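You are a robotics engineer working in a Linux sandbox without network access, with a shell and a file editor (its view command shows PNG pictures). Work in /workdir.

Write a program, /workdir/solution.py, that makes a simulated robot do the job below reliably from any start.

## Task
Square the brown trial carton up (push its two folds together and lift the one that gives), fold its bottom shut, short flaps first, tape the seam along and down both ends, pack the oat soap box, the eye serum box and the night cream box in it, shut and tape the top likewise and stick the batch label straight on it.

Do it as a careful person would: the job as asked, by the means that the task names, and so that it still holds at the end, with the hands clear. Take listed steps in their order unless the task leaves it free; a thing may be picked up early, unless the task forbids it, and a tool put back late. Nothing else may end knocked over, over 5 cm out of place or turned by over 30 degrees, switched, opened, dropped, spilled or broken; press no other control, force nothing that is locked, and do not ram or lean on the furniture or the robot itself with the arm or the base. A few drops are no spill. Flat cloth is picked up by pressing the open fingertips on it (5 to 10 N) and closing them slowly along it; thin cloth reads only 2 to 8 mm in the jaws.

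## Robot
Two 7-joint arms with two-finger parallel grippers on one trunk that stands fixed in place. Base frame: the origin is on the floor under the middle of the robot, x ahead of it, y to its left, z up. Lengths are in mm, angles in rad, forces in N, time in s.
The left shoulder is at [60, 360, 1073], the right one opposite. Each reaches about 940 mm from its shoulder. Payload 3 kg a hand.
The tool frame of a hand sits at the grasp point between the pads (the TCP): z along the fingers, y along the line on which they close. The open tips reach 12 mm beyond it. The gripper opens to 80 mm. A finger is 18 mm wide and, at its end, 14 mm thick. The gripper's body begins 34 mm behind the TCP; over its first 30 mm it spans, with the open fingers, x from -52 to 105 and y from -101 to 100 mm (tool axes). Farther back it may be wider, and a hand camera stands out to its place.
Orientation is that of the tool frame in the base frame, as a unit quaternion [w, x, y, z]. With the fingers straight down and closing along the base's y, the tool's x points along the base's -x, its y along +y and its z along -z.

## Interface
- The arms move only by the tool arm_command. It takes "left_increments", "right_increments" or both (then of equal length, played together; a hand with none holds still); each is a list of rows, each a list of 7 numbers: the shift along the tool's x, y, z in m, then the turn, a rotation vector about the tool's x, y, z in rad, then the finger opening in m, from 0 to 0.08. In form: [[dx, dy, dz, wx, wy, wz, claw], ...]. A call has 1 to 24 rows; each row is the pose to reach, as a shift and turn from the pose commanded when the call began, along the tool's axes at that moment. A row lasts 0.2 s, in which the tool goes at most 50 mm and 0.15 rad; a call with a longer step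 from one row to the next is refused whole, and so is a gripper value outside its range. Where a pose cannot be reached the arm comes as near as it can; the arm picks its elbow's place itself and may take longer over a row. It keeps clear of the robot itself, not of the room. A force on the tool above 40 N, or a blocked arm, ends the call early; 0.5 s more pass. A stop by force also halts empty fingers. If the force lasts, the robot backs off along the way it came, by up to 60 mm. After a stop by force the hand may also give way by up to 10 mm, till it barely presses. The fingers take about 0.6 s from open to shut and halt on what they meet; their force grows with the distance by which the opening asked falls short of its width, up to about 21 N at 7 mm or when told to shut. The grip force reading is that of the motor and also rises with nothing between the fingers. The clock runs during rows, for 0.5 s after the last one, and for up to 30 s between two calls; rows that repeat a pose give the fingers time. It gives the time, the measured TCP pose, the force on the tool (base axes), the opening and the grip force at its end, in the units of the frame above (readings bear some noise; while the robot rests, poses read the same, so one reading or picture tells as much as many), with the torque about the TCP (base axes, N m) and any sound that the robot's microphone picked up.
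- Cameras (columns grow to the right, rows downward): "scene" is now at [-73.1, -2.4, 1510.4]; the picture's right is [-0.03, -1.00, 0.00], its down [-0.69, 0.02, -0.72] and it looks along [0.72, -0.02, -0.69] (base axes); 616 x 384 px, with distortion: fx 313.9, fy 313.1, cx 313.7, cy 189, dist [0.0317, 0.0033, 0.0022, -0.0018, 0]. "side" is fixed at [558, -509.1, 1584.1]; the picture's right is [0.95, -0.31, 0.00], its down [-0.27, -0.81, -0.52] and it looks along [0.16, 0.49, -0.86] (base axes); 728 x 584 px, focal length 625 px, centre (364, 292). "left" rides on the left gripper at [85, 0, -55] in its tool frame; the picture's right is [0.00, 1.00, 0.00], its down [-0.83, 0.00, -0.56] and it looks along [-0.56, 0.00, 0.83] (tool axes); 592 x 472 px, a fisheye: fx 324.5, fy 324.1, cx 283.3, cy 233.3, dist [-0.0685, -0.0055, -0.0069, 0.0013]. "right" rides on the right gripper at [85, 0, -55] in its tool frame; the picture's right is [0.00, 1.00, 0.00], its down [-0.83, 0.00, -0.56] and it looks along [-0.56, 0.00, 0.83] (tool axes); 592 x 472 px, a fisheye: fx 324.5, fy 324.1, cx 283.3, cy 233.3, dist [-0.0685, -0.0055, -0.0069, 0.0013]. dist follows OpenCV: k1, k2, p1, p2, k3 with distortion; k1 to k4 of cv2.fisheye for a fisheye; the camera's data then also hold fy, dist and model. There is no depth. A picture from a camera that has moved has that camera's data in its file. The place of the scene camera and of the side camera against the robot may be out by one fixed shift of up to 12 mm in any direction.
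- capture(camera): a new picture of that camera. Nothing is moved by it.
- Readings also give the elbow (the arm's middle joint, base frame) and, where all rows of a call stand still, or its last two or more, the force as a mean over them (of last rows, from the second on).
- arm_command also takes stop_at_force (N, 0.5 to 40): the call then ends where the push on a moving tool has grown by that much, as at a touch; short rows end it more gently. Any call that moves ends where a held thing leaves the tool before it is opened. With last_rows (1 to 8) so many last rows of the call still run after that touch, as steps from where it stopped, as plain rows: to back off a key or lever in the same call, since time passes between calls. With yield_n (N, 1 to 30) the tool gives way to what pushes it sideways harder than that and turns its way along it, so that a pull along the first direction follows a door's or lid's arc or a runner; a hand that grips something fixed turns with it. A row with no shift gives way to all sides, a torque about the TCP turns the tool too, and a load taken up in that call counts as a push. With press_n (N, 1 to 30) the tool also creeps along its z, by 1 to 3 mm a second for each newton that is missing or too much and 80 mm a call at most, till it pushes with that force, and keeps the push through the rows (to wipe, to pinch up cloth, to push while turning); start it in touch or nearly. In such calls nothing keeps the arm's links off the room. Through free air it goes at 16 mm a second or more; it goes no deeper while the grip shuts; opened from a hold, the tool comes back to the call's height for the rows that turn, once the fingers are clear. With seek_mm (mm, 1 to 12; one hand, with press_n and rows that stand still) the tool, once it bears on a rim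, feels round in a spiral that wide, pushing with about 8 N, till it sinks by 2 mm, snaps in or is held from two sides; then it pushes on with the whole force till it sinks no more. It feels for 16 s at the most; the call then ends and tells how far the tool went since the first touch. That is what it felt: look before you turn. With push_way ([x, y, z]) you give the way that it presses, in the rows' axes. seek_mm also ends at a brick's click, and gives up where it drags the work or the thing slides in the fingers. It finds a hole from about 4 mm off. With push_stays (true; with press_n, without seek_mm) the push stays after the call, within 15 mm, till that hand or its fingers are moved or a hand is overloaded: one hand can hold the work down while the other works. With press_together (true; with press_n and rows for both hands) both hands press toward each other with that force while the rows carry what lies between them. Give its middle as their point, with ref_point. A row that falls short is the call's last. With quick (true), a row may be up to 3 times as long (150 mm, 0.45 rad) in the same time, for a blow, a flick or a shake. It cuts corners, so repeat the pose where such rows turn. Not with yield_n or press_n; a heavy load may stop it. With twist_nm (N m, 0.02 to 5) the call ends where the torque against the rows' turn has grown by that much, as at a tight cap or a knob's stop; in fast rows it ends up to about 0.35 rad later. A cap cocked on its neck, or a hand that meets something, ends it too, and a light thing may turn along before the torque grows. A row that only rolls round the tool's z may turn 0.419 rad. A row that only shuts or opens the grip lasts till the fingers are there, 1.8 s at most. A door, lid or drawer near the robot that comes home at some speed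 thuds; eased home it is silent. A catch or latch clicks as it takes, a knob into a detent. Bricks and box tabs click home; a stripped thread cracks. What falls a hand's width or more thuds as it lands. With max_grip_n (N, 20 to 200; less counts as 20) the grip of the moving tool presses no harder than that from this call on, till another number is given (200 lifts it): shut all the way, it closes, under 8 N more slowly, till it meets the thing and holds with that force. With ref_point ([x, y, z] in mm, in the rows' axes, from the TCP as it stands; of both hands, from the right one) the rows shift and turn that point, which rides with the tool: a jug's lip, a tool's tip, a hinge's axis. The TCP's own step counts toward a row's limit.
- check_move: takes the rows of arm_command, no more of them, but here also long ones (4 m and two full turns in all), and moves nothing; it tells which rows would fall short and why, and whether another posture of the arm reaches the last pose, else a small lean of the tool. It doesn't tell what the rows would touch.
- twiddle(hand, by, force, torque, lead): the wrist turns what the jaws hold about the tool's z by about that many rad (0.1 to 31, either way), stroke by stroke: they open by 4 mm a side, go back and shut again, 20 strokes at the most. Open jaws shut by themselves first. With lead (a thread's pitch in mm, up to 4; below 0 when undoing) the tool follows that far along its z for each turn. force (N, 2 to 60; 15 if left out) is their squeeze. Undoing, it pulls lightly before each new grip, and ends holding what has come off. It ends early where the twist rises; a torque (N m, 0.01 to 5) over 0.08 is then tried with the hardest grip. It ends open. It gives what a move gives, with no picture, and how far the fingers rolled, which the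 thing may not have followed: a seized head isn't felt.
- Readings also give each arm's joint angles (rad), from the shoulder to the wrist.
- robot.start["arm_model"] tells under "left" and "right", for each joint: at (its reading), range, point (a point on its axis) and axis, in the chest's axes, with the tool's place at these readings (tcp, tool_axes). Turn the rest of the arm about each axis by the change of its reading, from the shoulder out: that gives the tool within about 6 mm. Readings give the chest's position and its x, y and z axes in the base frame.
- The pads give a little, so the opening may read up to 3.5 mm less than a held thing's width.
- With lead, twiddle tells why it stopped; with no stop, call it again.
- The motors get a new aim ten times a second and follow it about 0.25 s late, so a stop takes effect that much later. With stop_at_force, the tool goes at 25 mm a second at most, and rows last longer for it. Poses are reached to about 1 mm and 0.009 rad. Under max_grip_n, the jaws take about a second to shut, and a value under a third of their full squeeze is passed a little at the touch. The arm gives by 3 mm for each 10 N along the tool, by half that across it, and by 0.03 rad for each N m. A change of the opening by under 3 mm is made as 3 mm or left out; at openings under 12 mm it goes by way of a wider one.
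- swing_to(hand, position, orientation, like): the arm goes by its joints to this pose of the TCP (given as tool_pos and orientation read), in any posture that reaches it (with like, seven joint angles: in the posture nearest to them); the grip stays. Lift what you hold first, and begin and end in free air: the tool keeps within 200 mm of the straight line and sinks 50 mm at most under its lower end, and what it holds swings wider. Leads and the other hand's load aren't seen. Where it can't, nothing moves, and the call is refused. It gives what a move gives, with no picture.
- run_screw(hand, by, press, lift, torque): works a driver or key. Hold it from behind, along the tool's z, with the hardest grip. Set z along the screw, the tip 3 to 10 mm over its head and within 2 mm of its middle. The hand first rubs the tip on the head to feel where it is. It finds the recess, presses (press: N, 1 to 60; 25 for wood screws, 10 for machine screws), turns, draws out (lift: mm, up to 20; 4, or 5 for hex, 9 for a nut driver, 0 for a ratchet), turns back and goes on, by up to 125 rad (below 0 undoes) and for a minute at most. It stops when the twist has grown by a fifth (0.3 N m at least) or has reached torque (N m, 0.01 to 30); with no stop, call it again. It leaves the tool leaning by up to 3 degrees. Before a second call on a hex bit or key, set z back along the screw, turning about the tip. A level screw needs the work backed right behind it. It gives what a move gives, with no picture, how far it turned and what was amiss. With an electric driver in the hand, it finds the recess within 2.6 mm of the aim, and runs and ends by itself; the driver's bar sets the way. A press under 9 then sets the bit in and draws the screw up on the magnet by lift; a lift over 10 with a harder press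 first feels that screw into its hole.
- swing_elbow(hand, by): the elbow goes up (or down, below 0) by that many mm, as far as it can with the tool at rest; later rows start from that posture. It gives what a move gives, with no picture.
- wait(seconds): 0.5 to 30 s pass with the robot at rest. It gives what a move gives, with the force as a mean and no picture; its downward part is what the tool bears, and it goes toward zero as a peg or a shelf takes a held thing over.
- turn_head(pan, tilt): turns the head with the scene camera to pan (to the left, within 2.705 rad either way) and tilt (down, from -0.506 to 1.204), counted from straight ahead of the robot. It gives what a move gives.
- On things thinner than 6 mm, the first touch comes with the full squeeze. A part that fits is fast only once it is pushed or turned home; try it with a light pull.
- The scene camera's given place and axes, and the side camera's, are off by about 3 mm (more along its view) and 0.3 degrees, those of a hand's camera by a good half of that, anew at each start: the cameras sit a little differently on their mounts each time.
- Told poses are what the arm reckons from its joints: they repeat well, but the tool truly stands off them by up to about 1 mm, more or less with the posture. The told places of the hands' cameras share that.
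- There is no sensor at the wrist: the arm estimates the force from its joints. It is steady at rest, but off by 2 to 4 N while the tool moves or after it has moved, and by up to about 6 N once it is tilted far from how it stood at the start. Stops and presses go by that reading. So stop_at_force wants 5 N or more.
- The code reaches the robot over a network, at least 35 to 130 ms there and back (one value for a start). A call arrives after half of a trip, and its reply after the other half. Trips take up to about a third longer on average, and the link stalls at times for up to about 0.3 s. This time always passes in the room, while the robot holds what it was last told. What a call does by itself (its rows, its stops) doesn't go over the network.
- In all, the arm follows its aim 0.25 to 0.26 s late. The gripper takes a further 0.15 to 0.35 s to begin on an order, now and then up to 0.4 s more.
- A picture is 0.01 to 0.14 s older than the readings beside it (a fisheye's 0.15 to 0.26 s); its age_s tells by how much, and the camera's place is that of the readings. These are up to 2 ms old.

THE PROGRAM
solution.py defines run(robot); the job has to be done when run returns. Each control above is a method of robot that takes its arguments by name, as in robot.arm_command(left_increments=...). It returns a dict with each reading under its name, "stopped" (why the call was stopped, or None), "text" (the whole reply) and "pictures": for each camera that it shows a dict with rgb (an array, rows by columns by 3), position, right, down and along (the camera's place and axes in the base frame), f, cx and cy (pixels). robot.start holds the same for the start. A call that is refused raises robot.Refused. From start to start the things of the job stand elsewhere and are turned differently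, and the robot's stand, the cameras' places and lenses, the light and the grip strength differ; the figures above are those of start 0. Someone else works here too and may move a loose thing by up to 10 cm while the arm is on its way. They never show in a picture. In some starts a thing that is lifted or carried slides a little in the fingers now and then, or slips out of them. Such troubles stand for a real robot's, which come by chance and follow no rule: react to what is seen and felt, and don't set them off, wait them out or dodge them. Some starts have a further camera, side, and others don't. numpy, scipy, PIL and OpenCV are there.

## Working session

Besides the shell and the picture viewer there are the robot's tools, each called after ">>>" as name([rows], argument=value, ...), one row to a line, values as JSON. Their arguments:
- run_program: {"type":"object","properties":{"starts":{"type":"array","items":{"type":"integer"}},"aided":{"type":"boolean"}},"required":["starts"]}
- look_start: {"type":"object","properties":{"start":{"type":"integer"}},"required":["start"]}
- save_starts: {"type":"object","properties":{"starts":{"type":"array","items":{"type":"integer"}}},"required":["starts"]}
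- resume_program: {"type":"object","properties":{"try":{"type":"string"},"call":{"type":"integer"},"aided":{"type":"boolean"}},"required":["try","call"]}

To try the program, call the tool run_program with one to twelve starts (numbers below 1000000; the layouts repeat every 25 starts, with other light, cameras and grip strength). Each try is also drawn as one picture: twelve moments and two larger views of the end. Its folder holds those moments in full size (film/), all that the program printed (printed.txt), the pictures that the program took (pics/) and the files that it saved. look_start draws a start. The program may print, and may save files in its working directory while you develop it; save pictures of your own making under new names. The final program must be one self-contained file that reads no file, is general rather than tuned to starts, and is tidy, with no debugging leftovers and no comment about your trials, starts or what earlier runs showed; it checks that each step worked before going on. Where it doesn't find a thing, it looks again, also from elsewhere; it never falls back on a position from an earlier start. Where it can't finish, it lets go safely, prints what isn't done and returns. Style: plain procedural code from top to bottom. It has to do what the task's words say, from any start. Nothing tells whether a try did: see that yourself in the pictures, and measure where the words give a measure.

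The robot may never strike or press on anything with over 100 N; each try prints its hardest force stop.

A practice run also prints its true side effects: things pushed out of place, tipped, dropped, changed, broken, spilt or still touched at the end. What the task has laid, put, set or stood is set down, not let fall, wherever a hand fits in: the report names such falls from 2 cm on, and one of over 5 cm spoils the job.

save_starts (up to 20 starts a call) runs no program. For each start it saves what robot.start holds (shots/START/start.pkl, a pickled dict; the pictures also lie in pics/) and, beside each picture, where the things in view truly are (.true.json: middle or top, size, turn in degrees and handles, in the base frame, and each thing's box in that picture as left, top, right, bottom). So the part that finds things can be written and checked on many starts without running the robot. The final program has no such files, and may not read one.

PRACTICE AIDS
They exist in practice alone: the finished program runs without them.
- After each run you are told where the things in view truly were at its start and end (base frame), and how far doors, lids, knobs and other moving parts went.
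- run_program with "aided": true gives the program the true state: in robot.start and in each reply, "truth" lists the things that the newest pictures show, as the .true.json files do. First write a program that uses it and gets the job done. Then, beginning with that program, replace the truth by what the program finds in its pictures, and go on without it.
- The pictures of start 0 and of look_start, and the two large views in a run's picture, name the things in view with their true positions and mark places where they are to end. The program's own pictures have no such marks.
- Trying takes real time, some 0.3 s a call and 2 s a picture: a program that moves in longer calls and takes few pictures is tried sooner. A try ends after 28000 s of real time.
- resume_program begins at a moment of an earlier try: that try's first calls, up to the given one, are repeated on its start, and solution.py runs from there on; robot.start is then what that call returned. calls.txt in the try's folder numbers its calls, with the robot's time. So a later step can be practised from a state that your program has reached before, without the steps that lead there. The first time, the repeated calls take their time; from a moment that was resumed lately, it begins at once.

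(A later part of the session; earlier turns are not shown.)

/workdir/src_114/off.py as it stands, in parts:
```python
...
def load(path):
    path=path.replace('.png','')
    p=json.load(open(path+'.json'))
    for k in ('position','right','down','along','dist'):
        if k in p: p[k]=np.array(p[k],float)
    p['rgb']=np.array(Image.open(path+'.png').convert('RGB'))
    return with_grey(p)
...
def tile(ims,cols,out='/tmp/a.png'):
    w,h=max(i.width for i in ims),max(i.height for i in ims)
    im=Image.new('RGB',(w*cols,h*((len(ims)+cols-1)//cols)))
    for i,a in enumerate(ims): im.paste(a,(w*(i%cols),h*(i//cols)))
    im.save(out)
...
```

```bash
cd /workdir; md5sum solution.py; cat src/e_tape.py
```

```text
7a9553001c49b5965c0537f71f84a1a1  solution.py


# ---------------------------------------------------------------- the tape gun

def find_left(what, locate, near):
    """Looks for the gun or the label with the left hand: where it is expected, where the head sees it, elsewhere."""
    for near in [near, "head", *[vec(x, S["edge"] + y, TABLE) for y in (1020, 880) for x in (720, 620)]]:
        if isinstance(near, str):
            rest("left")
            near = (locate(snapshot("scene")) or [None])[0]
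        found = None if near is None else locate(look_down("left", near, 980))
        if found:
            return found
    raise RuntimeError(f"the {what} was not found")


def find_label():
    S["label"] = find_left("batch label", locate_label, S.get("label", [None])[0])
    p, yaw = S["label"]
    S["feeder"] = level(p + 14 * heading(yaw), TABLE), yaw, (144, 118, FEEDER_TOP - TABLE)
    return p, yaw


def find_gun():
    """Finds the tape gun, and turns it back over where it has fallen on its back."""
    for _ in range(7):
        p, yaw, overturned = find_left("tape gun", locate_gun, S.get("gun", [None])[0])
        S["gun"] = p, yaw
        if not overturned:
            return p, yaw
        free = S["feeder"][0] + vec(-55, 182, 0), 24.0
        if np.linalg.norm(p - free[0]) < 20 and abs(wrap(yaw - free[1])) < 8:
            turn_gun_over()
        else:
            drag_gun(free, vec(22, -11, 62), 56)
    raise RuntimeError("the tape gun could not be turned back over")


def on_handle(gun, z, tilt=COCKED):
    return level(gun[0], z), facing(gun[1] + 180, tilt)


def holds_gun():
    return 17 < gap("left") < 27


def drag_gun(goal, offset=48 * UP, width=22.0):
    """Nips the top of the gun, with the hand above the feeder, and draws it over the table.

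    By default it nips the handle; offset and width give another part, from the handle's grasp point on the table.
    """
    def nip(gun, up):
        return gun[0] + turned(UP, gun[1]) @ offset + up * UP, facing(gun[1] + 180)
    travel("left", nip(S["gun"], 82), 930, claw=width + 22)
    feel("left", nip(S["gun"], 0)[0])
    held_up = S["aim"]["left"][0][2] - nip(goal, 0)[0][2]
    attempt({"left": [S["aim"]["left"]]}, claw=0)
    show("nip", "left")  #DEV
    if -7 < gap("left") - width < 16 and not attempt({"left": [nip(goal, held_up)]}, step=6, turn=0.04):
        S["gun"] = goal
    move("left", claw=width + 22)
    shift("left", 50 * UP, step=20)


def turn_gun_over():
    """Lifts the overturned gun by the end of its handle till it hangs, turns it about and lays it down again.

    The fingers then point ahead, so that the nose trails as it comes down.
    """
    p, yaw = S["gun"]
    end = p - 71 * heading(yaw)

    def at(ahead, up, way, tilt=0.0):
        return end + ahead * heading(yaw) + up * UP, facing(yaw + way, tilt)
    travel("left", at(0, 90, 180), 930, claw=44)
    feel("left", at(0, 22, 180)[0])
    attempt({"left": [S["aim"]["left"]]}, claw=19)
    lifting = [(0, 180, 180), (70, 245, 180), (150, 272, 180), (160, 330, 180), (160, 330, 90), (160, 330, 0)]
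    lowering = [(290 - 285 * cos(rise), 32 + 272 * sin(rise), 0, -38 * sin(rise) ** 2) for rise in range(80, -1, -10)]
    for stop in lifting + lowering:
        if gap("left") > 20:
            attempt({"left": [at(*stop)]}, step=10, turn=0.08)
            show("flip", "left"); gun_in_hand()  #DEV
    move("left", claw=44)
    shift("left", 80 * UP, step=20)


def gun_room(gun):
    """The room that the gun, and the hand deep on its handle, have to the feeder and the carton."""
    p, r = on_handle(gun, TABLE + TIP, 0)
    points = np.vstack([hand_points(on_handle(gun, p[2]), 40), p + lattice(-203, -30, -45, 80, -30, 10) @ r.T])
    return room(points, [S["feeder"], (*S["carton"], (LENGTH, WIDTH, 230))])


def free_place(gun):
    """The nearest place of the gun in which the hand gets down round its handle."""
    for _, x, y in sorted((np.hypot(x, y), x, y) for x in range(-150, 151, 10) for y in range(-150, 151, 10)):
        place = gun[0] + vec(x, y, 0), gun[1]
        further = place[0] + 15 * unit(place[0] - shoulder("left")), gun[1]
        if place[0][0] > S["front"] + 60 and in_reach("left", on_handle(further, TABLE + TIP)) and gun_room(place) > 14:
            return place
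    raise RuntimeError("there is no room for the hand round the tape gun's handle")


def gun_ready():
    """The way from above the table to where the gun waits, upright and clear of the carton."""
    return [(vec(690, 460, 1050), facing(190)), (vec(690, 340, 1110), axes(-Y, UP + 0.5 * X))]


def lift_gun(gun):
    """Shuts the hand on the handle and lifts the gun a little. Tells whether it holds."""
    for claw in (28, 19, 0):
        attempt({"left": [S["aim"]["left"]]}, claw=claw)
    return holds_gun() and not attempt({"left": [on_handle(gun, TABLE + 40)]}, step=6) and holds_gun()


def take_gun():
    """Takes the gun deep in the left hand, with the palm on its handle."""
    find_label()
    for _ in range(6):
        gun = find_gun()
        S.setdefault("gun home", gun)
        grasp = on_handle(gun, TABLE + TIP + 1.7)
        if gun_room(gun) < 6 or not in_reach("left", grasp):
            drag_gun(free_place(gun))
            continue
        travel("left", on_handle(gun, TABLE + 90), 930, claw=40)
        if not feel("left", grasp[0] + 6 * UP):
            attempt({"left": [grasp]}, step=1.2)
            show("deep", "left")  #DEV
            if lift_gun(gun):
                S["held"]["left"], S["cocked"] = "gun", COCKED
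                gun_in_hand()  #DEV
                follow({"left": [on_handle(gun, 900)]}, step=12)
                if DROP: return  #DEV
                return follow({"left": route("left", gun_ready()[0], 1000) + gun_ready()[1:]}, step=30, turn=0.1)
        move("left", claw=40)
        move("left", *on_handle(gun, TABLE + 100), step=20)
    raise RuntimeError("the tape gun could not be picked up")


def lay_gun_down(height=1200):
    """Takes the gun off the carton at a height and lays it near where it was at first, but with room for the hand."""
    gun = S["gun"] = free_place(S["gun home"])
    high = [drawn_in("left", (level(p, height), r)) for p, r in (S["aim"]["left"], gun_ready()[1])]
    follow({"left": [*high, *gun_ready()[::-1], on_handle(gun, 900), on_handle(gun, TABLE + 100)]}, step=30, turn=0.1)
    follow({"left": [on_handle(gun, TABLE + 35)]}, step=12)
    attempt({"left": [on_handle(gun, TABLE + TIP + 2.6)]}, step=2)
    move("left", claw=40)
    S["held"]["left"] = None
    shift("left", 90 * UP, step=20)


def return_gun():
    """Draws the gun back to where it lay at first, after carrying it over the feeder if it has fallen beyond that."""
    home = S["gun home"]
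    for _ in range(4):
        p, yaw = find_gun()
        if np.linalg.norm(p - home[0]) < 20 and abs(wrap(yaw - home[1])) < 8:
            return
        if p[1] < S["feeder"][0][1]:
            take_gun()
            lay_gun_down(1110)
        else:
            drag_gun((home[0] + 6 * heading(home[1] + 90), home[1]))
    raise RuntimeError("the tape gun is not back in its place")


# ---------------------------------------------------------------- taping

def on_carton(along, across, z):
    """A point given along and across the seam, from the carton's middle."""
    middle, yaw = S["carton"]
    return level(middle + along * heading(yaw) + across * heading(yaw + 90), z)


def rolling(along, z, lean, twist=0.0, askew=0.0):
    """The pose that has the axle of the gun's roller over the seam and the gun leaning ahead by an angle.

    The hand leans by twist more than the gun, which so is pried round in the jaws and pressed against a wall.
    With the gun a little askew to the seam, the wrist can twist further.
    """
    ahead = heading(S["carton"][1] + askew)
    r = axes(np.cross(ahead, UP), ahead * sin(lean) + UP * cos(lean))
    return on_carton(along, 0, z) - r @ ROLLER, r @ turned(UP, -SAG * sin(lean) - twist) @ turned(Y, -S["cocked"])


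def astride(z):
    """The pose that has the open right fingertips on both long flaps, at the near end of the seam."""
    return by_tip(on_carton(-78, 0, z), facing(S["carton"][1] + 180, 8))


def at_the_side(z):
    """The pose that has the right fingertips near the hinge of the right flap, with the hand clear of the gun."""
    return by_tip(on_carton(0, -57, z), facing(S["carton"][1] - 100, 45))


def roll(*stops, step=5):
    """Takes the roller through stops, each as for rolling(), as near as the arm reaches."""
    why = attempt({"left": [rolling(*stop) for stop in stops]}, step=step, turn=0.1)
    roller()  #DEV
    need(why in (None, "out of reach"), f"the tape gun was stopped ({why})")
    need(15 < gap("left") < 36, "the tape gun left the hand")


def roller_held_up():
    """By how much the roller is kept from the height asked, which tells how hard it presses."""
    is_at, asked = [p + r @ ROLLER for p, r in (measured("left"), S["aim"]["left"])]
    return is_at[2] - asked[2]


def leverage():
    """The moment in N m with which the gun tries to turn in the jaws."""
    return vec(*S["last"]["left_moment"]) @ measured("left")[1][:, 2]


def pry(along, z, lean, askew, moment, most):
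    """Twists the hand till the roller presses on a wall with that moment. Returns the twist.

    It ends early where the carton gives way instead of the jaws, or where the jaws or the wrist near their end.
    It presses harder while the tape has not been heard to take.
    """
    idle, share = leverage(), 0.0
    for twist in np.sign(moment) * np.arange(2, most + 1, 2):
        before, shut = share, gap("left")
        roll((along, z, lean, twist, askew))
        share = (leverage() - idle) / moment
        gives_way = before > max(share, 0.6) and gap("left") < shut + 0.35
        enough = (share > 1 or gives_way) if "rip" in S["sounds"] else share > 1.6
        if enough or gap("left") > 28.5 or S["last"]["left_joint angles"][6] > 2.02:
            break
    return twist


def roll_to_far_end(top, most):
    """Rolls on over the edge and down the far wall, and raises the handle there till the blade cuts.

    The hand twists by most at the most to press the roller on that wall.
    """
    wall, askew = END + 17, 10
    roll((END - 6, top + 3, 41), step=7)
    roll((END + 34, top + 6, 49), (END + 36, top - 14, 55, 0, askew))
    twist = pry(wall, top - 14, 55, askew, 0.75, most)
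    roll((wall, top - LEG, 55, twist, askew), step=4)
    peek()  #DEV
    S["sounds"] = []
    for lean in range(46, 21, -4):
        roll((wall, top - LEG, lean, twist, askew))
        if "snap" in S["sounds"]:
            break
    roll((wall + 14, top - LEG, lean, 0, askew), (END + 36, top - LEG + 10, 35), (END + 36, top + 60, 35), step=12)
    need("snap" in S["sounds"], "the tape was not cut")
    gun_in_hand()  #DEV


def touch_seam(top):
    """Presses the roller on the seam. Returns the height of the carton's top as the gun in the hand feels it.

    Where the tape does not take, the gun has swung aside in the jaws, and the hand tries other leans.
    """
    for S["cocked"] in COCKED + vec(1.5, 5, -2, -5.5):
        roll((25, top + 22, 45), step=10)
        gun_in_hand()  #DEV
        S["sounds"] = []
        for z in np.arange(top + 12, top - 9, -4):
            roll((25, z, 45), step=4)
            if roller_held_up() > 2.5:
                break
        felt = z + roller_held_up() - 12
        roll((29, felt + 6, 45), step=4)
        if "rip" in S["sounds"]:
            return felt
        roll((25, top + 22, 45), step=10)
    raise RuntimeError("the tape does not take")


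def press_flaps(top):
    stopped = attempt({"right": [astride(top + 60), astride(top - 10)]}, step=8)
    return not stopped and measured("right")[0][2] < top + TIP + 6


def tack_flaps(top):
    """Holds the long flaps down and tapes the far half of the seam, so that they stay shut by themselves.

    Returns the height of the carton's top as the gun feels it.
    """
    travel("right", astride(top + 90), top + 150, claw=70)
    need(any(press_flaps(top) for _ in range(3)), "the long flaps do not go down")
    show("hold", "right"); peek()  #DEV
    p, r = rolling(25, top + 50, 45)
    follow({"left": [(p + 120 * heading(S["carton"][1] + 83) + 60 * UP, r), (p, r)]}, turn=0.1)
    felt = touch_seam(top)
    roll_to_far_end(felt, 2)
    S["flaps"] = SHUT
    follow({"right": [astride(top + 50)]}, step=15)
    peek("tacked")  #DEV
    return felt


def tape_seam(top, felt):
    """Runs one strip up the near wall, along the seam and down the far wall."""
    travel("right", at_the_side(top + 50), top + 70, claw=0)
    follow({"right": [at_the_side(top - 5)]}, step=8)
    show("side", "right"); peek()  #DEV
    S["sounds"] = []
    roll((0, felt + 60, 10), (-END - 28, felt + 50, 10), step=40)
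    roll((-END - 24, felt - LEG, 15), step=15)
    twist = pry(-END - 13, felt - LEG, 15, 0, -0.8, 12)
    roll((-END - 13, felt - 3, 15, twist), step=4)
    roll((-END - 12, felt - 3, 15), (-END - 12, felt + 15, 18), (-END + 6, felt + 17, 41))
    roll((-END + 10, felt + 8, 41), (0, felt + 6, 41))
    peek()  #DEV
    roll_to_far_end(felt, 16)
    follow({"right": [at_the_side(top + 50)]}, step=15)


def taped(hinge):
    """Looks at the seam and at both ends. Tells whether tape lies all along them."""
    find_carton(hinge, SHUT)
    yaw = S["carton"][1]
    good = tape_shows(snapshot("right"), on_carton(0, 0, hinge + 1.5), heading(yaw + 90), heading(yaw), END - 10)
    for hand, side in (("right", -1), ("left", 1)):
        picture = look_from(hand, on_carton(side * 225, side * 100, hinge + 100), yaw + 128 - 90 * side, 14)
        good &= tape_shows(picture, on_carton(side * END, 0, hinge - 24), heading(yaw + 90), UP, 16)
        rest(hand)
    return good


def tape_shut(hinge):
    if S["flaps"] == SHUT:
        find_gun()
        rest("left")
        if taped(hinge):
            return
    top = hinge + 1.5
    place_for_work(hinge, S["flaps"])
    take_gun()
    find_carton(hinge, S["flaps"])
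    need(stands_at(work_place(), SLANT), "the carton has left its place")
    tape_seam(top, tack_flaps(top))
    lay_gun_down(max(top + 240, 1110))
    rest(*HANDS)
    need(taped(hinge), "tape is missing on the seam or on an end")
```

```bash
cd /workdir/runs; for s in 528 707 708 710; do echo "== $s"; ls 114_start$s; wc -l 114_start$s/calls.txt; grep -niE "stop|left the|thud" 114_start$s/calls.txt | grep -v "stop_at" | cut -c1-220 | head; done; sed -n 1,6p 114_start707/calls.txt | cut -c1-250
```

```text
== 528
calls.txt
film
film.png
pics
printed.txt
solution.py
675 114_start528/calls.txt
== 707
calls.txt
film
film.png
pics
printed.txt
solution.py
399 114_start707/calls.txt
== 708
calls.txt
film
film.png
pics
printed.txt
solution.py
960 114_start708/calls.txt
== 710
calls.txt
film
film.png
pics
printed.txt
solution.py
703 114_start710/calls.txt
1 3.6 s arm_command
2 4.5 s swing_to
3 5.6 s swing_to
4 6.7 s turn_head
5 6.8 s capture
6 9.4 s arm_command
```

View /workdir/runs/114_start707/film.png

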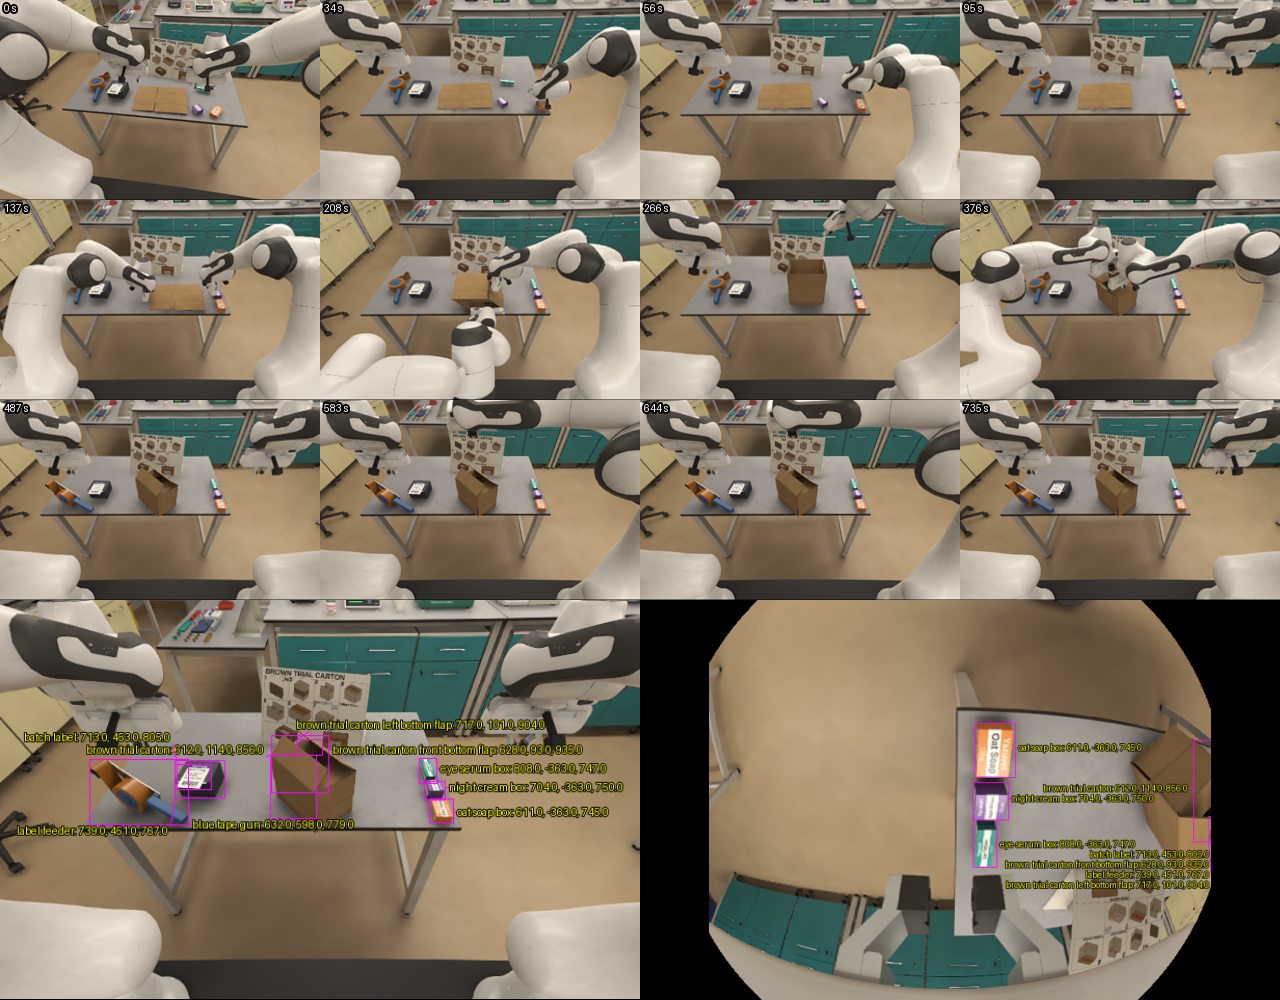

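```bash
cd /workdir/runs; sed -n 186,232p 114_start707/calls.txt | tr '\n' ';'; echo; ls 114_start707/pics | tr '\n' ' '; echo; sed -n 470,530p 114_start528/calls.txt | tr '\n' ';'; echo; ls 114_start528/pics | tr '\n' ' '
```

```text
186 427.2 s capture;187 429.1 s arm_command;188 429.8 s swing_to;189 429.9 s capture;190 432.5 s arm_command;191 433.6 s wait;192 433.6 s capture;193 436.4 s arm_command;194 437.2 s swing_to;195 437.3 s capture;196 439.9 s arm_command;197 441.0 s wait;198 441.0 s capture;199 443.7 s arm_command;200 447.6 s arm_command;201 449.3 s arm_command;202 451.3 s arm_command;203 452.4 s arm_command;204 453.6 s arm_command;205 455.9 s arm_command;206 457.0 s wait;207 457.0 s capture;208 459.4 s arm_command;209 462.8 s arm_command;210 464.4 s arm_command;211 465.5 s arm_command;212 466.6 s arm_command;213 467.6 s arm_command;214 469.1 s arm_command;215 472.1 s arm_command;216 473.2 s arm_command;217 475.6 s arm_command;218 476.7 s arm_command;219 478.5 s arm_command;220 483.9 s arm_command;221 485.6 s arm_command;222 486.4 s swing_to;223 487.2 s swing_to;224 489.7 s arm_command;225 490.8 s wait;226 490.8 s capture;227 493.5 s arm_command;228 494.6 s wait;229 494.6 s capture;230 496.5 s arm_command;231 497.5 s wait;232 497.6 s capture;
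000_left.json 000_left.png 000_right.json 000_right.png 000_scene.json 000_scene.png 000_side.json 000_side.png 006_scene.json 006_scene.png 009_right.json 009_right.png 013_right.json 013_right.png 016_right.json 016_right.png 020_right.json 020_right.png 033_right.json 033_right.png 037_right.json 037_right.png 050_right.json 050_right.png 053_right.json 053_right.png 057_right.json 057_right.png 070_right.json 070_right.png 076_scene.json 076_scene.png 079_left.json 079_left.png 094_left.json 094_left.png 140_right.json 140_right.png 158_right.json 158_right.png 161_right.json 161_right.png 173_right.json 173_right.png 191_right.json 191_right.png 194_right.json 194_right.png 221_right.json 221_right.png 224_right.json 224_right.png 227_scene.json 227_scene.png 230_left.json 230_left.png 233_scene.json 233_scene.png 236_left.json 236_left.png 245_left.json 245_left.png 266_right.json 266_right.png 269_right.json 269_right.png 272_right.json 272_right.png 278_right.json 278_right.png 282_left.json 282_left.png 285_left.json 285_left.png 288_scene.json 288_scene.png 291_left.json 291_left.png 294_left.json 294_left.png 297_left.json 297_left.png 300_left.json 300_left.png 312_right.json 312_right.png 315_right.json 315_right.png 318_right.json 318_right.png 324_right.json 324_right.png 327_left.json 327_left.png 330_left.json 330_left.png 334_scene.json 334_scene.png 337_left.json 337_left.png 340_left.json 340_left.png 343_left.json 343_left.png 346_left.json 346_left.png 358_right.json 358_right.png 361_right.json 361_right.png 364_right.json 364_right.png 370_right.json 370_right.png 373_left.json 373_left.png 376_left.json 376_left.png 379_scene.json 379_scene.png 382_left.json 382_left.png 385_left.json 385_left.png 388_left.json 388_left.png 391_left.json 391_left.png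 402_right.json 402_right.png 406_right.json 406_right.png 409_right.json 409_right.png 415_right.json 415_right.png 418_left.json 418_left.png 421_left.json 421_left.png 424_scene.json 424_scene.png 427_left.json 427_left.png 430_left.json 430_left.png 433_left.json 433_left.png 436_left.json 436_left.png 
470 1083.9 s arm_command;471 1086.7 s arm_command;472 1092.2 s arm_command;473 1094.8 s arm_command;474 1098.2 s arm_command;475 1103.6 s arm_command;476 1105.2 s arm_command;477 1107.0 s arm_command;478 1108.2 s arm_command;479 1110.6 s arm_command;480 1116.0 s arm_command;481 1119.5 s arm_command;482 1120.6 s wait;483 1120.7 s capture;484 1121.9 s wait;485 1122.0 s capture;486 1123.8 s arm_command;487 1125.0 s wait;488 1125.1 s capture;489 1130.8 s arm_command;490 1132.6 s arm_command;491 1136.8 s swing_to;492 1141.6 s swing_to;493 1147.3 s arm_command;494 1148.8 s arm_command;495 1151.4 s arm_command;496 1153.8 s arm_command;497 1158.4 s wait;498 1161.4 s arm_command;499 1164.9 s arm_command;500 1166.3 s arm_command;501 1169.1 s arm_command;502 1171.1 s arm_command;503 1174.7 s wait;504 1176.2 s arm_command;505 1181.4 s arm_command;506 1185.6 s swing_to;507 1189.9 s swing_to;508 1195.3 s arm_command;509 1197.4 s arm_command;510 1198.5 s wait;511 1198.6 s capture;512 1200.7 s arm_command;513 1201.9 s wait;514 1202.0 s capture;515 1204.8 s arm_command;516 1206.0 s wait;517 1206.1 s capture;518 1208.8 s arm_command;519 1209.9 s wait;520 1210.0 s capture;521 1212.9 s arm_command;522 1216.3 s arm_command;523 1218.0 s arm_command;524 1219.0 s arm_command;525 1220.2 s arm_command;526 1221.2 s arm_command;527 1223.0 s arm_command;528 1225.8 s arm_command;529 1228.0 s arm_command;530 1229.0 s arm_command;
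000_left.json 000_left.png 000_right.json 000_right.png 000_scene.json 000_scene.png 000_side.json 000_side.png 006_scene.json 006_scene.png 009_right.json 009_right.png 013_right.json 013_right.png 016_right.json 016_right.png 020_right.json 020_right.png 033_right.json 033_right.png 037_right.json 037_right.png 050_right.json 050_right.png 053_right.json 053_right.png 066_right.json 066_right.png 072_scene.json 072_scene.png 075_left.json 075_left.png 091_left.json 091_left.png 140_right.json 140_right.png 158_right.json 158_right.png 161_right.json 161_right.png 172_right.json 172_right.png 191_right.json 191_right.png 194_right.json 194_right.png 221_right.json 221_right.png 224_right.json 224_right.png 227_scene.json 227_scene.png 230_left.json 230_left.png 233_scene.json 233_scene.png 236_left.json 236_left.png 245_left.json 245_left.png 259_right.json 259_right.png 309_right.json 309_right.png 311_right.json 311_right.png 314_right.json 314_right.png 320_left.json 320_left.png 326_right.json 326_right.png 344_right.json 344_right.png 360_right.json 360_right.png 376_right.json 376_right.png 379_right.json 379_right.png 390_right.json 390_right.png 407_right.json 407_right.png 411_right.json 411_right.png 413_right.json 413_right.png 417_right.json 417_right.png 436_right.json 436_right.png 438_right.json 438_right.png 441_right.json 441_right.png 443_right.json 443_right.png 447_right.json 447_right.png 466_right.json 466_right.png 468_right.json 468_right.png 472_right.json 472_right.png 476_right.json 476_right.png 479_scene.json 479_scene.png 482_right.json 482_right.png 486_right.json 486_right.png 488_right.json 488_right.png 492_right.json 492_right.png 509_right.json 509_right.png 511_right.json 511_right.png 514_right.json 514_right.png 516_right.json 516_right.png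 520_right.json 520_right.png 539_right.json 539_right.png 541_right.json 541_right.png 544_right.json 544_right.png 568_right.json 568_right.png 571_right.json 571_right.png 574_left.json 574_left.png 577_left.json 577_left.png 599_right.json 599_right.png 602_left.json 602_left.png 605_left.json 605_left.png 608_scene.json 608_scene.png 611_left.json 611_left.png 614_left.json 614_left.png 617_left.json 617_left.png 620_left.json 620_left.png 623_left.json 623_left.png 635_right.json 635_right.png 638_left.json 638_left.png 641_left.json 641_left.png 644_scene.json 644_scene.png 647_left.json 647_left.png 650_left.json 650_left.png 653_left.json 653_left.png 656_left.json 656_left.png 659_left.json 659_left.png 671_right.json 671_right.png 674_left.json 674_left.png 677_left.json 677_left.png 680_scene.json 680_scene.png 683_left.json 683_left.png 686_left.json 686_left.png 689_left.json 689_left.png 692_left.json 692_left.png 704_right.json 704_right.png 707_left.json 707_left.png 710_left.json 710_left.png 713_scene.json 713_scene.png 716_left.json 716_left.png 719_left.json 719_left.png 722_left.json 722_left.png 725_left.json 725_left.png 
```

```bash
cd /workdir; cat src/a_motion.py
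```

```text
"""Erects, tapes, packs, shuts and labels a carton with two arms.

Lengths are in mm and angles in degrees, in the base frame. A pose is (position, rotation matrix).
A step that cannot be finished raises RuntimeError; run() then lets go and says what is left.
"""
import contextlib
import itertools
import re

import cv2
import numpy as np
from scipy.spatial.transform import Rotation

HANDS = ("left", "right")
X, Y, UP = np.eye(3)
TABLE = 730.0
TIP = 12.6                        # from the TCP to the ends of the fingers
LENGTH, WIDTH = 223.0, 153.0      # the carton, from the middle of a wall to that of the opposite one
WALL, FLAP, CARD = 101.0, 75.0, 3.0
END = (LENGTH + CARD) / 2         # from its middle to the outside of an end wall
FLAT = 372.0                      # the flat carton, from fold to fold
FEEDER_TOP = TABLE + 75
ROLLER = np.array([-191.5, -32.5, -15.4])      # the tape gun's roller, from the hand that holds it, in the gun's axes
COCKED = 7.5                      # that hand's lean on the handle, whose end so rests against it under the gun's weight
SAG = 1.5                         # how far the gun's weight turns that hand when the gun is level
LEG = 44.0                        # how far the roller runs down each end wall
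LABEL_OUT = 33.0                  # from the seam to the middle of the label
BOXES = {"oat soap box": ("orange", (80.0, 52.0, 30.0)),
         "eye serum box": ("teal", (100.0, 34.0, 34.0)),
         "night cream box": ("purple", (52.0, 52.0, 40.0))}
# How a box is packed: its side of the seam, how far from the seam its middle and the TCP go, the tilt of the hand
# and the height at which its foot is let go.
STOWED = {"oat soap box": (1, 30.0, 22.0, -30.0, TABLE + 4),
          "night cream box": (-1, 44.0, 27.0, -27.0, TABLE + 9),
          "eye serum box": (1, 16.0, 16.0, -30.0, TABLE + 43)}
PARKED = {"oat soap box": 65.0, "night cream box": 158.0, "eye serum box": 265.0}      # from the table's front edge
CLEAR = 940.0                          # the height at which a hand passes over the boxes and the upright carton
SLANT = 39.0                           # the azimuth of the seam while the flaps are folded and taped
BOTTOM_UP, UPRIGHT = 907.5, 834.0      # the height of the long flaps' hinges as the carton stands
OPEN, SPREAD, FOLDED, SHUT = (0, 0), (-41, 0), (44, 90), (90, 90)      # how far the long and short flaps are bent in
ELBOW_OUT = [-1.9, 0.83, 1.97, 2.27, -0.77, 1.36, 0.45]      # joint angles of an arm at rest
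ELBOW_UP = [-0.15, -0.24, 0.0, 2.32, 0.0, 1.07, -0.15]

S = {}                            # the robot, its last reply, the poses and openings last asked, what is known


# ---------------------------------------------------------------- geometry

def vec(*numbers):
    return np.array(numbers, float)


def unit(v):
    return np.asarray(v, float) / np.linalg.norm(v)


def sin(degrees):
    return np.sin(np.radians(degrees))


def cos(degrees):
    return np.cos(np.radians(degrees))


def wrap(degrees, period=360.0):
    return (degrees + period / 2) % period - period / 2


def heading(degrees):
    return vec(cos(degrees), sin(degrees), 0)


def azimuth(v):
    return np.degrees(np.arctan2(v[1], v[0]))


def level(p, z):
    return vec(p[0], p[1], z)


def turned(axis, degrees):
    return Rotation.from_rotvec(unit(axis) * np.radians(degrees)).as_matrix()


def axes(z, x):
    """Tool orientation with the fingers along z and the camera on the side of x."""
    z = unit(z)
    x = unit(x - z * np.dot(x, z))
    return np.column_stack([x, np.cross(z, x), z])


def facing(way, tilt=0.0):
    """Fingers down and the camera toward the azimuth way; the wrist leans that way by tilt."""
    return axes(-UP * cos(tilt) - heading(way) * sin(tilt), heading(way))


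def by_tip(p, r):
    """The pose that has the ends of the fingers at p."""
    return p - TIP * r[:, 2], r


def shoulder(hand):
    return S["chest"] + vec(60, 360 if hand == "left" else -360, 0)


def in_reach(hand, pose):
    back = shoulder(hand) - (pose[0] - 207 * pose[1][:, 2])
    along = back @ pose[1][:, 2]
    return np.hypot(along, np.sqrt(back @ back - along ** 2) - 88) < 703


def roll_of(hand, pose):
    """How far the wrist is rolled from the middle of its range."""
    lean = Rotation.align_vectors([-UP], [pose[1][:, 2]])[0].as_matrix()
    middle = azimuth(pose[0] - shoulder(hand)) + (135 if hand == "left" else 225)
    return wrap(azimuth(lean @ pose[1][:, 0]) - middle), middle, Rotation.from_matrix(lean.T).as_rotvec()


def can_take(hand, pose):
    return in_reach(hand, pose) and abs(roll_of(hand, pose)[0]) < 155


def drawn_back(pose, by):
    return pose[0] - by * pose[1][:, 2], pose[1]


def drawn_in(hand, pose):
    """The pose itself, or the first one toward the shoulder, at the same height, that the arm reaches."""
    while not in_reach(hand, pose):
        pose = pose[0] + 5 * unit((shoulder(hand) - pose[0]) * [1, 1, 0]), pose[1]
    return pose


def lattice(x0, x1, y0, y1, z0, z1):
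    lines = [np.linspace(a, b, 2 + int(abs(b - a) / 14)) for a, b in ((x0, x1), (y0, y1), (z0, z1))]
    return np.stack(np.meshgrid(*lines), -1).reshape(-1, 3)


def hand_points(pose, opening):
    """Points that fill a hand: its body, the block behind it, the camera, the flange and the fingers."""
    parts = [(-20, 20, -101, 101, -105, -34), (-53, -30, -16, 16, -82, -44), (76, 111, -13, 13, -80, -48),
             (-44, 44, -44, 44, -150, -110)]
    for side in (-1, 1):
        parts += [(-9, 9, side * opening / 2, side * (opening / 2 + 14), -8, TIP),
                  (-9, 9, side * opening / 2, side * (opening / 2 + 27), -34, -15)]
    return pose[0] + np.vstack([lattice(*part) for part in parts]) @ pose[1].T


def room(points, blocks):
    """How far points stay from upright blocks, each given as (middle of its foot, azimuth, size)."""
    return min([(np.abs((points - p - UP * size[2] / 2) @ turned(UP, yaw)) - vec(*size) / 2).max(1).min()
                for p, yaw, size in blocks], default=np.inf)


# ---------------------------------------------------------------- moving

def measured(hand):
    w, x, y, z = S["last"][hand + "_orientation"]
    return vec(*S["last"][hand + "_tool_pos"]), Rotation.from_quat([x, y, z, w]).as_matrix()


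def force(hand):
    return vec(*S["last"][hand + "_wrist_force"])


def gap(hand):
    return S["last"][hand + "_finger_gap"]


def need(good, trouble):
    if not good:
        raise RuntimeError(trouble)


def blend(a, b, t):
    turn = Rotation.from_matrix(a[1].T @ b[1]).as_rotvec()
    return a[0] + (b[0] - a[0]) * t, a[1] @ Rotation.from_rotvec(turn * t).as_matrix()


def rows_for(paths, step, turn):
    """Cuts each hand's list of poses into the same number of short steps."""
    dense = {hand: [] for hand in paths}
    at = {hand: S["aim"][hand] for hand in paths}
    for k in range(max(map(len, paths.values()))):
        goal = {hand: path[min(k, len(path) - 1)] for hand, path in paths.items()}
        count = max(max(np.linalg.norm(goal[hand][0] - at[hand][0]) / step,
                        Rotation.from_matrix(at[hand][1].T @ goal[hand][1]).magnitude() / turn) for hand in paths)
        count = max(1, int(np.ceil(count - 1e-6)))
        for hand in paths:
            dense[hand] += [blend(at[hand], goal[hand], (i + 1) / count) for i in range(count)]
        at = goal
    return dense


def attempt(paths, step=40.0, turn=0.13, claw=None, **options):
    """Moves hands through lists of poses, in step with each other. Returns why they stopped early, or None."""
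    if claw is not None:
        S["claw"].update({hand: float(np.clip(claw, 0, 80)) for hand in paths})
    dense = rows_for(paths, step, turn)
    for first in range(0, len(next(iter(dense.values()))), 24):
        part = {hand: [S["aim"][hand]] + poses[first:first + 24] for hand, poses in dense.items()}
        rows = {hand + "_increments": [
            [*map(float, poses[0][1].T @ (p - poses[0][0]) / 1000),
             *map(float, Rotation.from_matrix(poses[0][1].T @ r).as_rotvec()), S["claw"][hand] / 1000]
            for p, r in poses[1:]] for hand, poses in part.items()}
        S["last"] = S["robot"].arm_command(**rows, **options)
        S["sounds"] += re.findall(r"\w+", " ".join(re.findall(r"heard:(.*)", S["last"]["text"])))
        why = S["last"]["stopped"] or ("out of reach" if "out of reach" in S["last"]["text"] else None)
        for hand, poses in part.items():
            if why and "lies on the row's line" in why:
                row = int(re.search(r"row (\d+)", why).group(1))
                near = poses[max(0, row - 3):row + 1]
                fine = [blend(a, b, t) for a, b in zip(near, near[1:]) for t in np.linspace(0, 1, 41)]
                S["aim"][hand] = min(fine, key=lambda pose: np.linalg.norm(pose[0] - measured(hand)[0]))
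            else:
                S["aim"][hand] = measured(hand) if why or "press_n" in options else poses[-1]
        if why:
            for hand in HANDS:
                if hand not in paths and "force" in why:
                    S["aim"][hand] = measured(hand)
            return why
    return None


def follow(paths, **options):
    why = attempt(paths, **options)
    need(why is None, f"a move was stopped ({why})")


def move(hand, p=None, r=None, **options):
    aim = S["aim"][hand]
    follow({hand: [(aim[0] if p is None else p, aim[1] if r is None else r)]}, **options)


def shift(hand, by, **options):
    move(hand, S["aim"][hand][0] + by, **options)


def both(pairs, **options):
    """Moves the two hands through a list of (left pose, right pose)."""
    follow({"left": [pair[0] for pair in pairs], "right": [pair[1] for pair in pairs]}, **options)


def feel(hand, p, newtons=6.0, step=5):
    """Moves slowly toward p. Tells whether the hand met something on the way."""
    why = attempt({hand: [(p, S["aim"][hand][1])]}, step=step, stop_at_force=newtons)
    need(why is None or "force" in why, f"a move was stopped ({why})")
    return why is not None


def pause(seconds):
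    S["last"] = S["robot"].wait(seconds=seconds)


def route(hand, pose, height):
    """Poses that lead up to a height, across and down to a pose, rolling the wrist the way that it can go."""
    start = S["aim"][hand]
    ends = [(level(p, max(p[2], height)), r) for p, r in (start, pose)]
    (roll0, middle0, lean0), (roll1, middle1, lean1) = roll_of(hand, ends[0]), roll_of(hand, ends[1])
    way0, way1 = middle0 + roll0, middle1 + roll1
    across = [(ends[0][0] + (ends[1][0] - ends[0][0]) * t,
               Rotation.from_rotvec(lean0 + (lean1 - lean0) * t).as_matrix() @ facing(way0 + (way1 - way0) * t))
              for t in (0.25, 0.5, 0.75)]
    return [*[drawn_in(hand, stop) for stop in (ends[0], *across, ends[1])], pose]


def swing(hand, pose, posture=ELBOW_UP):
    """Takes a hand to a pose by the joints of its arm, which comes to a posture."""
    x, y, z, w = map(float, Rotation.from_matrix(pose[1]).as_quat())
    for p in pose[0] + [0 * UP, 25 * UP, 50 * UP]:
        with contextlib.suppress(S["robot"].Refused):
            S["last"] = S["robot"].swing_to(hand=hand, position=p.tolist(), orientation=[w, x, y, z], like=posture)
            S["aim"][hand] = p, pose[1]
            return
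    raise RuntimeError("the arm finds no way to swing over")


def travel(hand, pose, height, **options):
    """Follows the route to a pose; where a joint comes to its end on the way, the arm swings over from high up."""
    why = attempt({hand: route(hand, pose, height)}, **options)
    if why == "out of reach":
        start, end = [drawn_in(hand, (level(p, max(p[2], 1080)), r)) for p, r in (S["aim"][hand], pose)]
        attempt({hand: [start]}, **options)
        swing(hand, end)
        why = attempt({hand: [pose]}, **options)
    need(why is None, f"a move was stopped ({why})")


def travel_both(pair, height, **options):
    follow({hand: route(hand, pose, height) for hand, pose in zip(HANDS, pair)}, **options)


def rest(*hands, posture=ELBOW_UP):
    """Takes hands out of the way and brings their arms back to the same posture each time."""
    poses = {hand: (vec(520, 430 if hand == "left" else -430, 1080), facing(180)) for hand in hands}
    why = attempt({hand: route(hand, pose, 1050) for hand, pose in poses.items()})
    need(why in (None, "out of reach"), f"a move was stopped ({why})")
    for hand, pose in poses.items():
        swing(hand, pose, posture)
```

```bash
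cd /workdir; cat > /tmp/t7.py <<'E'
exec(open('/workdir/src/off.py').read())
ims=[]
for run,names in (('114_start707',['236','245','285','291']),('114_start528',['574','577','605','611'])):
    for n in names:
        p=load(f'/workdir/runs/{run}/pics/{n}_left'); im=Image.fromarray(p['rgb']).crop((60,0,540,400)).resize((400,333))
        ImageDraw.Draw(im).text((2,2),f"{run[-3:]} {n}",fill=(255,0,0)); ims.append(im)
tile(ims,4)
E
python3 /tmp/t7.py; sed -n 530,552p runs/114_start528/calls.txt | tr '\n' ';'
```

```text
530 1229.0 s arm_command;531 1230.9 s arm_command;532 1232.1 s arm_command;533 1233.9 s arm_command;534 1239.3 s arm_command;535 1241.2 s arm_command;536 1242.0 s swing_to;537 1242.8 s swing_to;538 1248.2 s arm_command;539 1250.2 s arm_command;540 1251.4 s wait;541 1251.5 s capture;542 1254.2 s arm_command;543 1255.3 s wait;544 1255.4 s capture;545 1258.1 s arm_command;546 1259.2 s wait;547 1259.4 s capture;548 1262.4 s arm_command;549 1263.3 s swing_to;550 1263.5 s capture;551 1266.3 s arm_command;552 1267.4 s wait;
```

View /tmp/a.png

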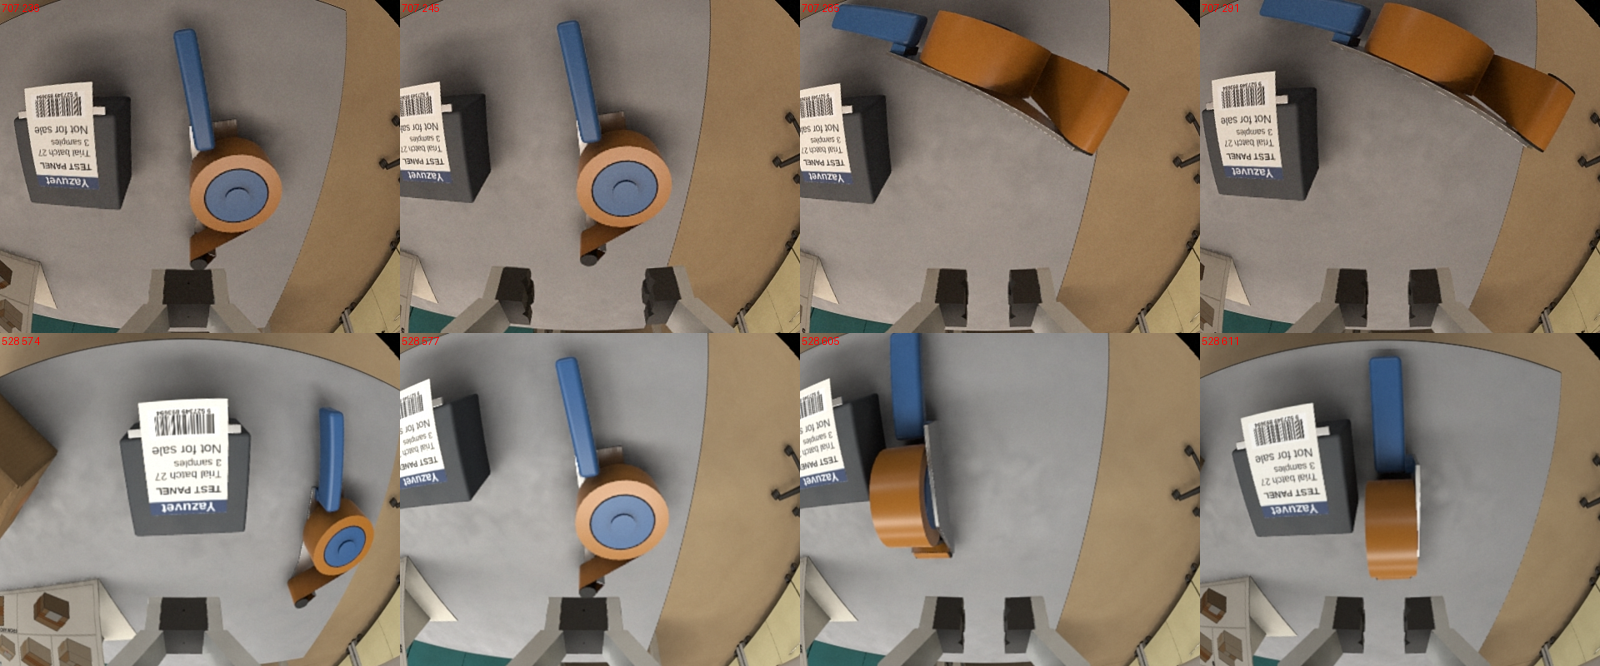

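View /workdir/runs/114_start708/film.png

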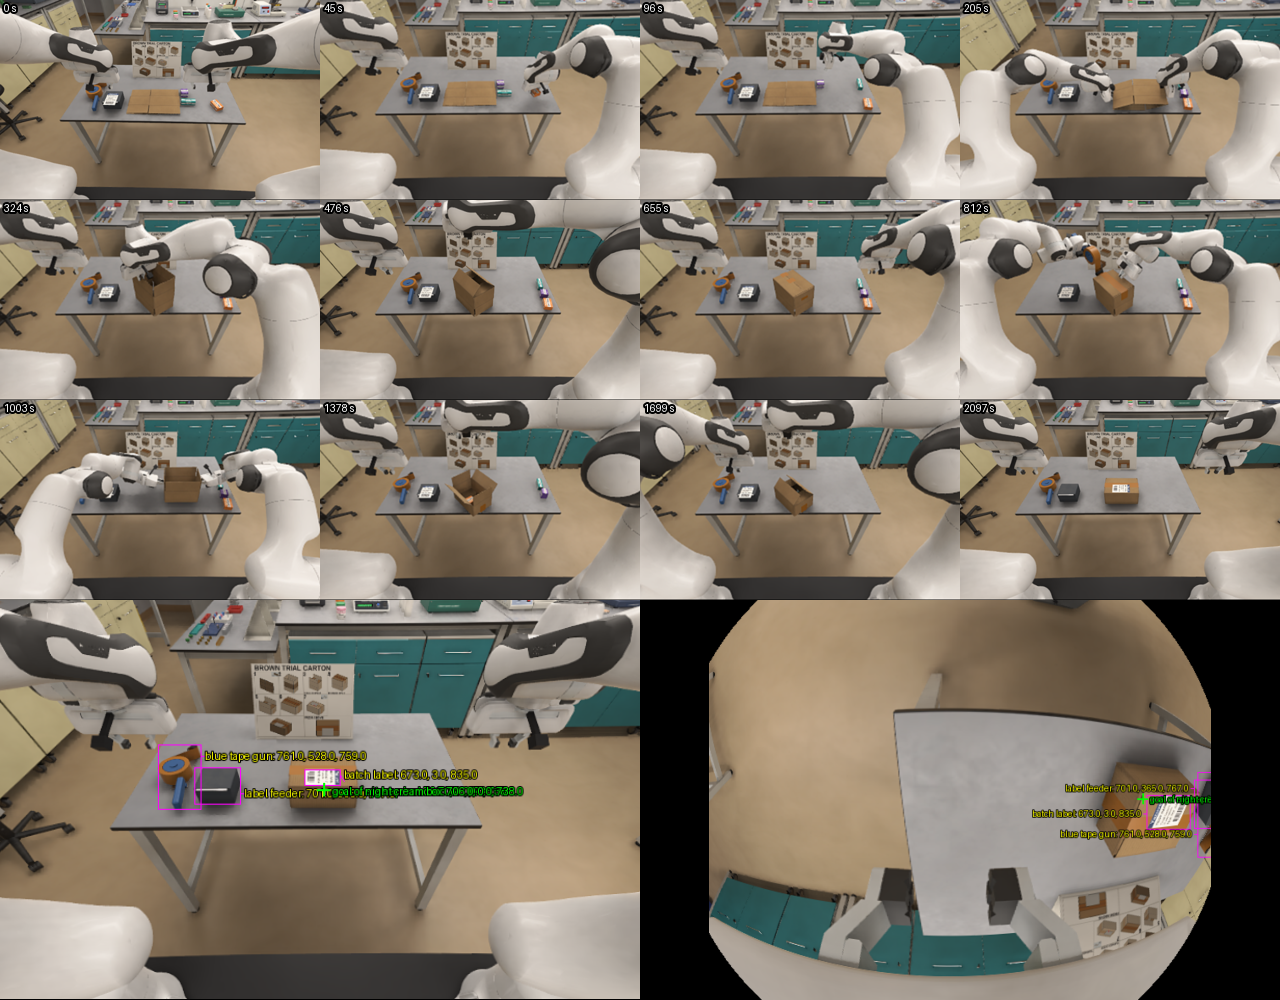

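```bash
cd /workdir; cat src/f_pack.py; ls runs/114_start708/pics/*.png | sed 's/.*\///; s/.png//; s/_right/r/; s/_left/l/; s/_scene/s/' | sort -n | tr '\n' ' '
```

```text
# ---------------------------------------------------------------- packing

def stowing(name):
    """A grasp with which the hand can follow a box down into the carton, or None."""
    p, yaw, size = S["boxes"][name]
    _, out, reach, tilt, _ = STOWED[name]
    for way in sorted(wrap(yaw + np.arange(0, 360, 90 if size[0] == size[1] else 180)), key=abs):
        pose = p + UP * (size[2] + 1) - heading(way) * (out - reach), facing(way, tilt)
        if can_take("right", pose) and can_take("right", drawn_back(pose, 110)) and clearance(name, pose) > 2:
            return (pose,)
    return None


def over_box(name, height):
    """The pose over a box that has the fingers straight down."""
    p = S["boxes"][name][0]
    return drawn_in("right", (level(p, height), facing(outward(p))))


def stow(name):
    """Carries the box in the right hand low over the table to the carton, lifts it in and sets it down.

    A box that meets the rim is moved toward the seam, and one that meets another box away from it.
    """
    side, _, reach, tilt, floor = STOWED[name]
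    size, r = S["boxes"][name][2], facing(S["carton"][1] + side * 90, tilt)
    beside = vec(730, -220, TABLE + size[2] + 85)
    if abs(azimuth(S["aim"]["right"][1][:, 0])) < 45:
        move("right", *over_box(name, beside[2]), step=25)
    if S["aim"]["right"][0][1] < beside[1]:
        move("right", beside, step=25)
        travel("right", (level(beside, 975), r), 0, step=25)
    height = 975
    for tries_left in range(3, -1, -1):
        p = on_carton(0, side * reach, floor + size[2] + 1)
        travel("right", (level(p, height), r), height, step=30)
        if not feel("right", p + 30 * UP, 10):
            feel("right", p)
        show("set", "right")  #DEV
        z = measured("right")[0][2]
        if z < (p[2] + 12 if tries_left else UPRIGHT - 6):
            move("right", claw=size[1] + 16)
            S["held"]["right"] = None
            return move("right", level(p, 975), step=20)
        height, reach = z + 12, reach + (4 if z < UPRIGHT - 6 else -4)
    raise RuntimeError(f"the {name} does not go down into the carton")


def shows_inside(name):
    middle, yaw = S["carton"]
    view = chart(snapshot("right"), level(middle, TABLE + 40), heading(yaw), heading(yaw + 90), (104, 70), 1.5)
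    print("    inside", name, [int(part.sum() * 2.25) for part in patches(view, tinted(view, BOXES[name][0]), 0, 60)])  #DEV
    return bool(patches(view, tinted(view, BOXES[name][0]), 0, 450))


def pack(name):
    for _ in range(6):
        place_for_work(UPRIGHT, SPREAD)
        if shows_inside(name):
            del S["boxes"][name]
            return
        travel("right", over_box(name, 975), 975)
        if take_box(name, stowing):
            stow(name)
        else:
            find_box(name)
            if not stowing(name) and parking(name, own_places(name)):
                move_box(name, own_places(name))
            elif not stowing(name):
                free_box(name)
    raise RuntimeError(f"the {name} could not be packed")
000_side 000l 000r 000s 006s 009r 013r 016r 020r 030r 033r 046r 050r 063r 067r 077r 081r 093r 099s 102l 116l 162r 180r 183r 194r 213r 216r 242r 245r 248s 251l 254s 257l 266l 280r 337r 340r 344r 349l 355r 357r 360r 366l 372r 375l 378l 392r 441r 443r 446r 451l 457r 474r 490r 506r 509r 520r 537r 540r 542r 547r 565r 567r 570r 572r 577r 595r 597r 601r 605r 608s 611r 615r 617r 622r 639r 641r 647r 651r 661r 664r 674r 678r 681r 685r 701r 703r 706r 708r 712r 731r 733r 737r 741r 745r 747r 751r 771r 773r 777r 780r 796r 806r 808r 811r 834r 837r 841l 844l 857r 905r 907r 910r 915l 921r 938r 941l 945l 957r 967r 983r 986r 988r 1008r 1010r 1013l 1022l 
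```

```bash
cd /workdir; cat > /tmp/t7.py <<'E'
exec(open('/workdir/src/off.py').read())
ims=[]
for n in '340_right 344_right 349_left 355_right 443_right 446_right 451_left 567_right 595_right 597_right 601_right 605_right 639_right 641_right 647_right 701_right 703_right 706_right 731_right 733_right 771_right 773_right 806_right 808_right'.split():
    p=load(f'/workdir/runs/114_start708/pics/{n}'); im=Image.fromarray(p['rgb']).crop((60,0,540,380)).resize((260,206))
    ImageDraw.Draw(im).text((2,2),f"{n}",fill=(255,0,0)); ims.append(im)
tile(ims,6)
E
python3 /tmp/t7.py
```

```text
(no output)
```

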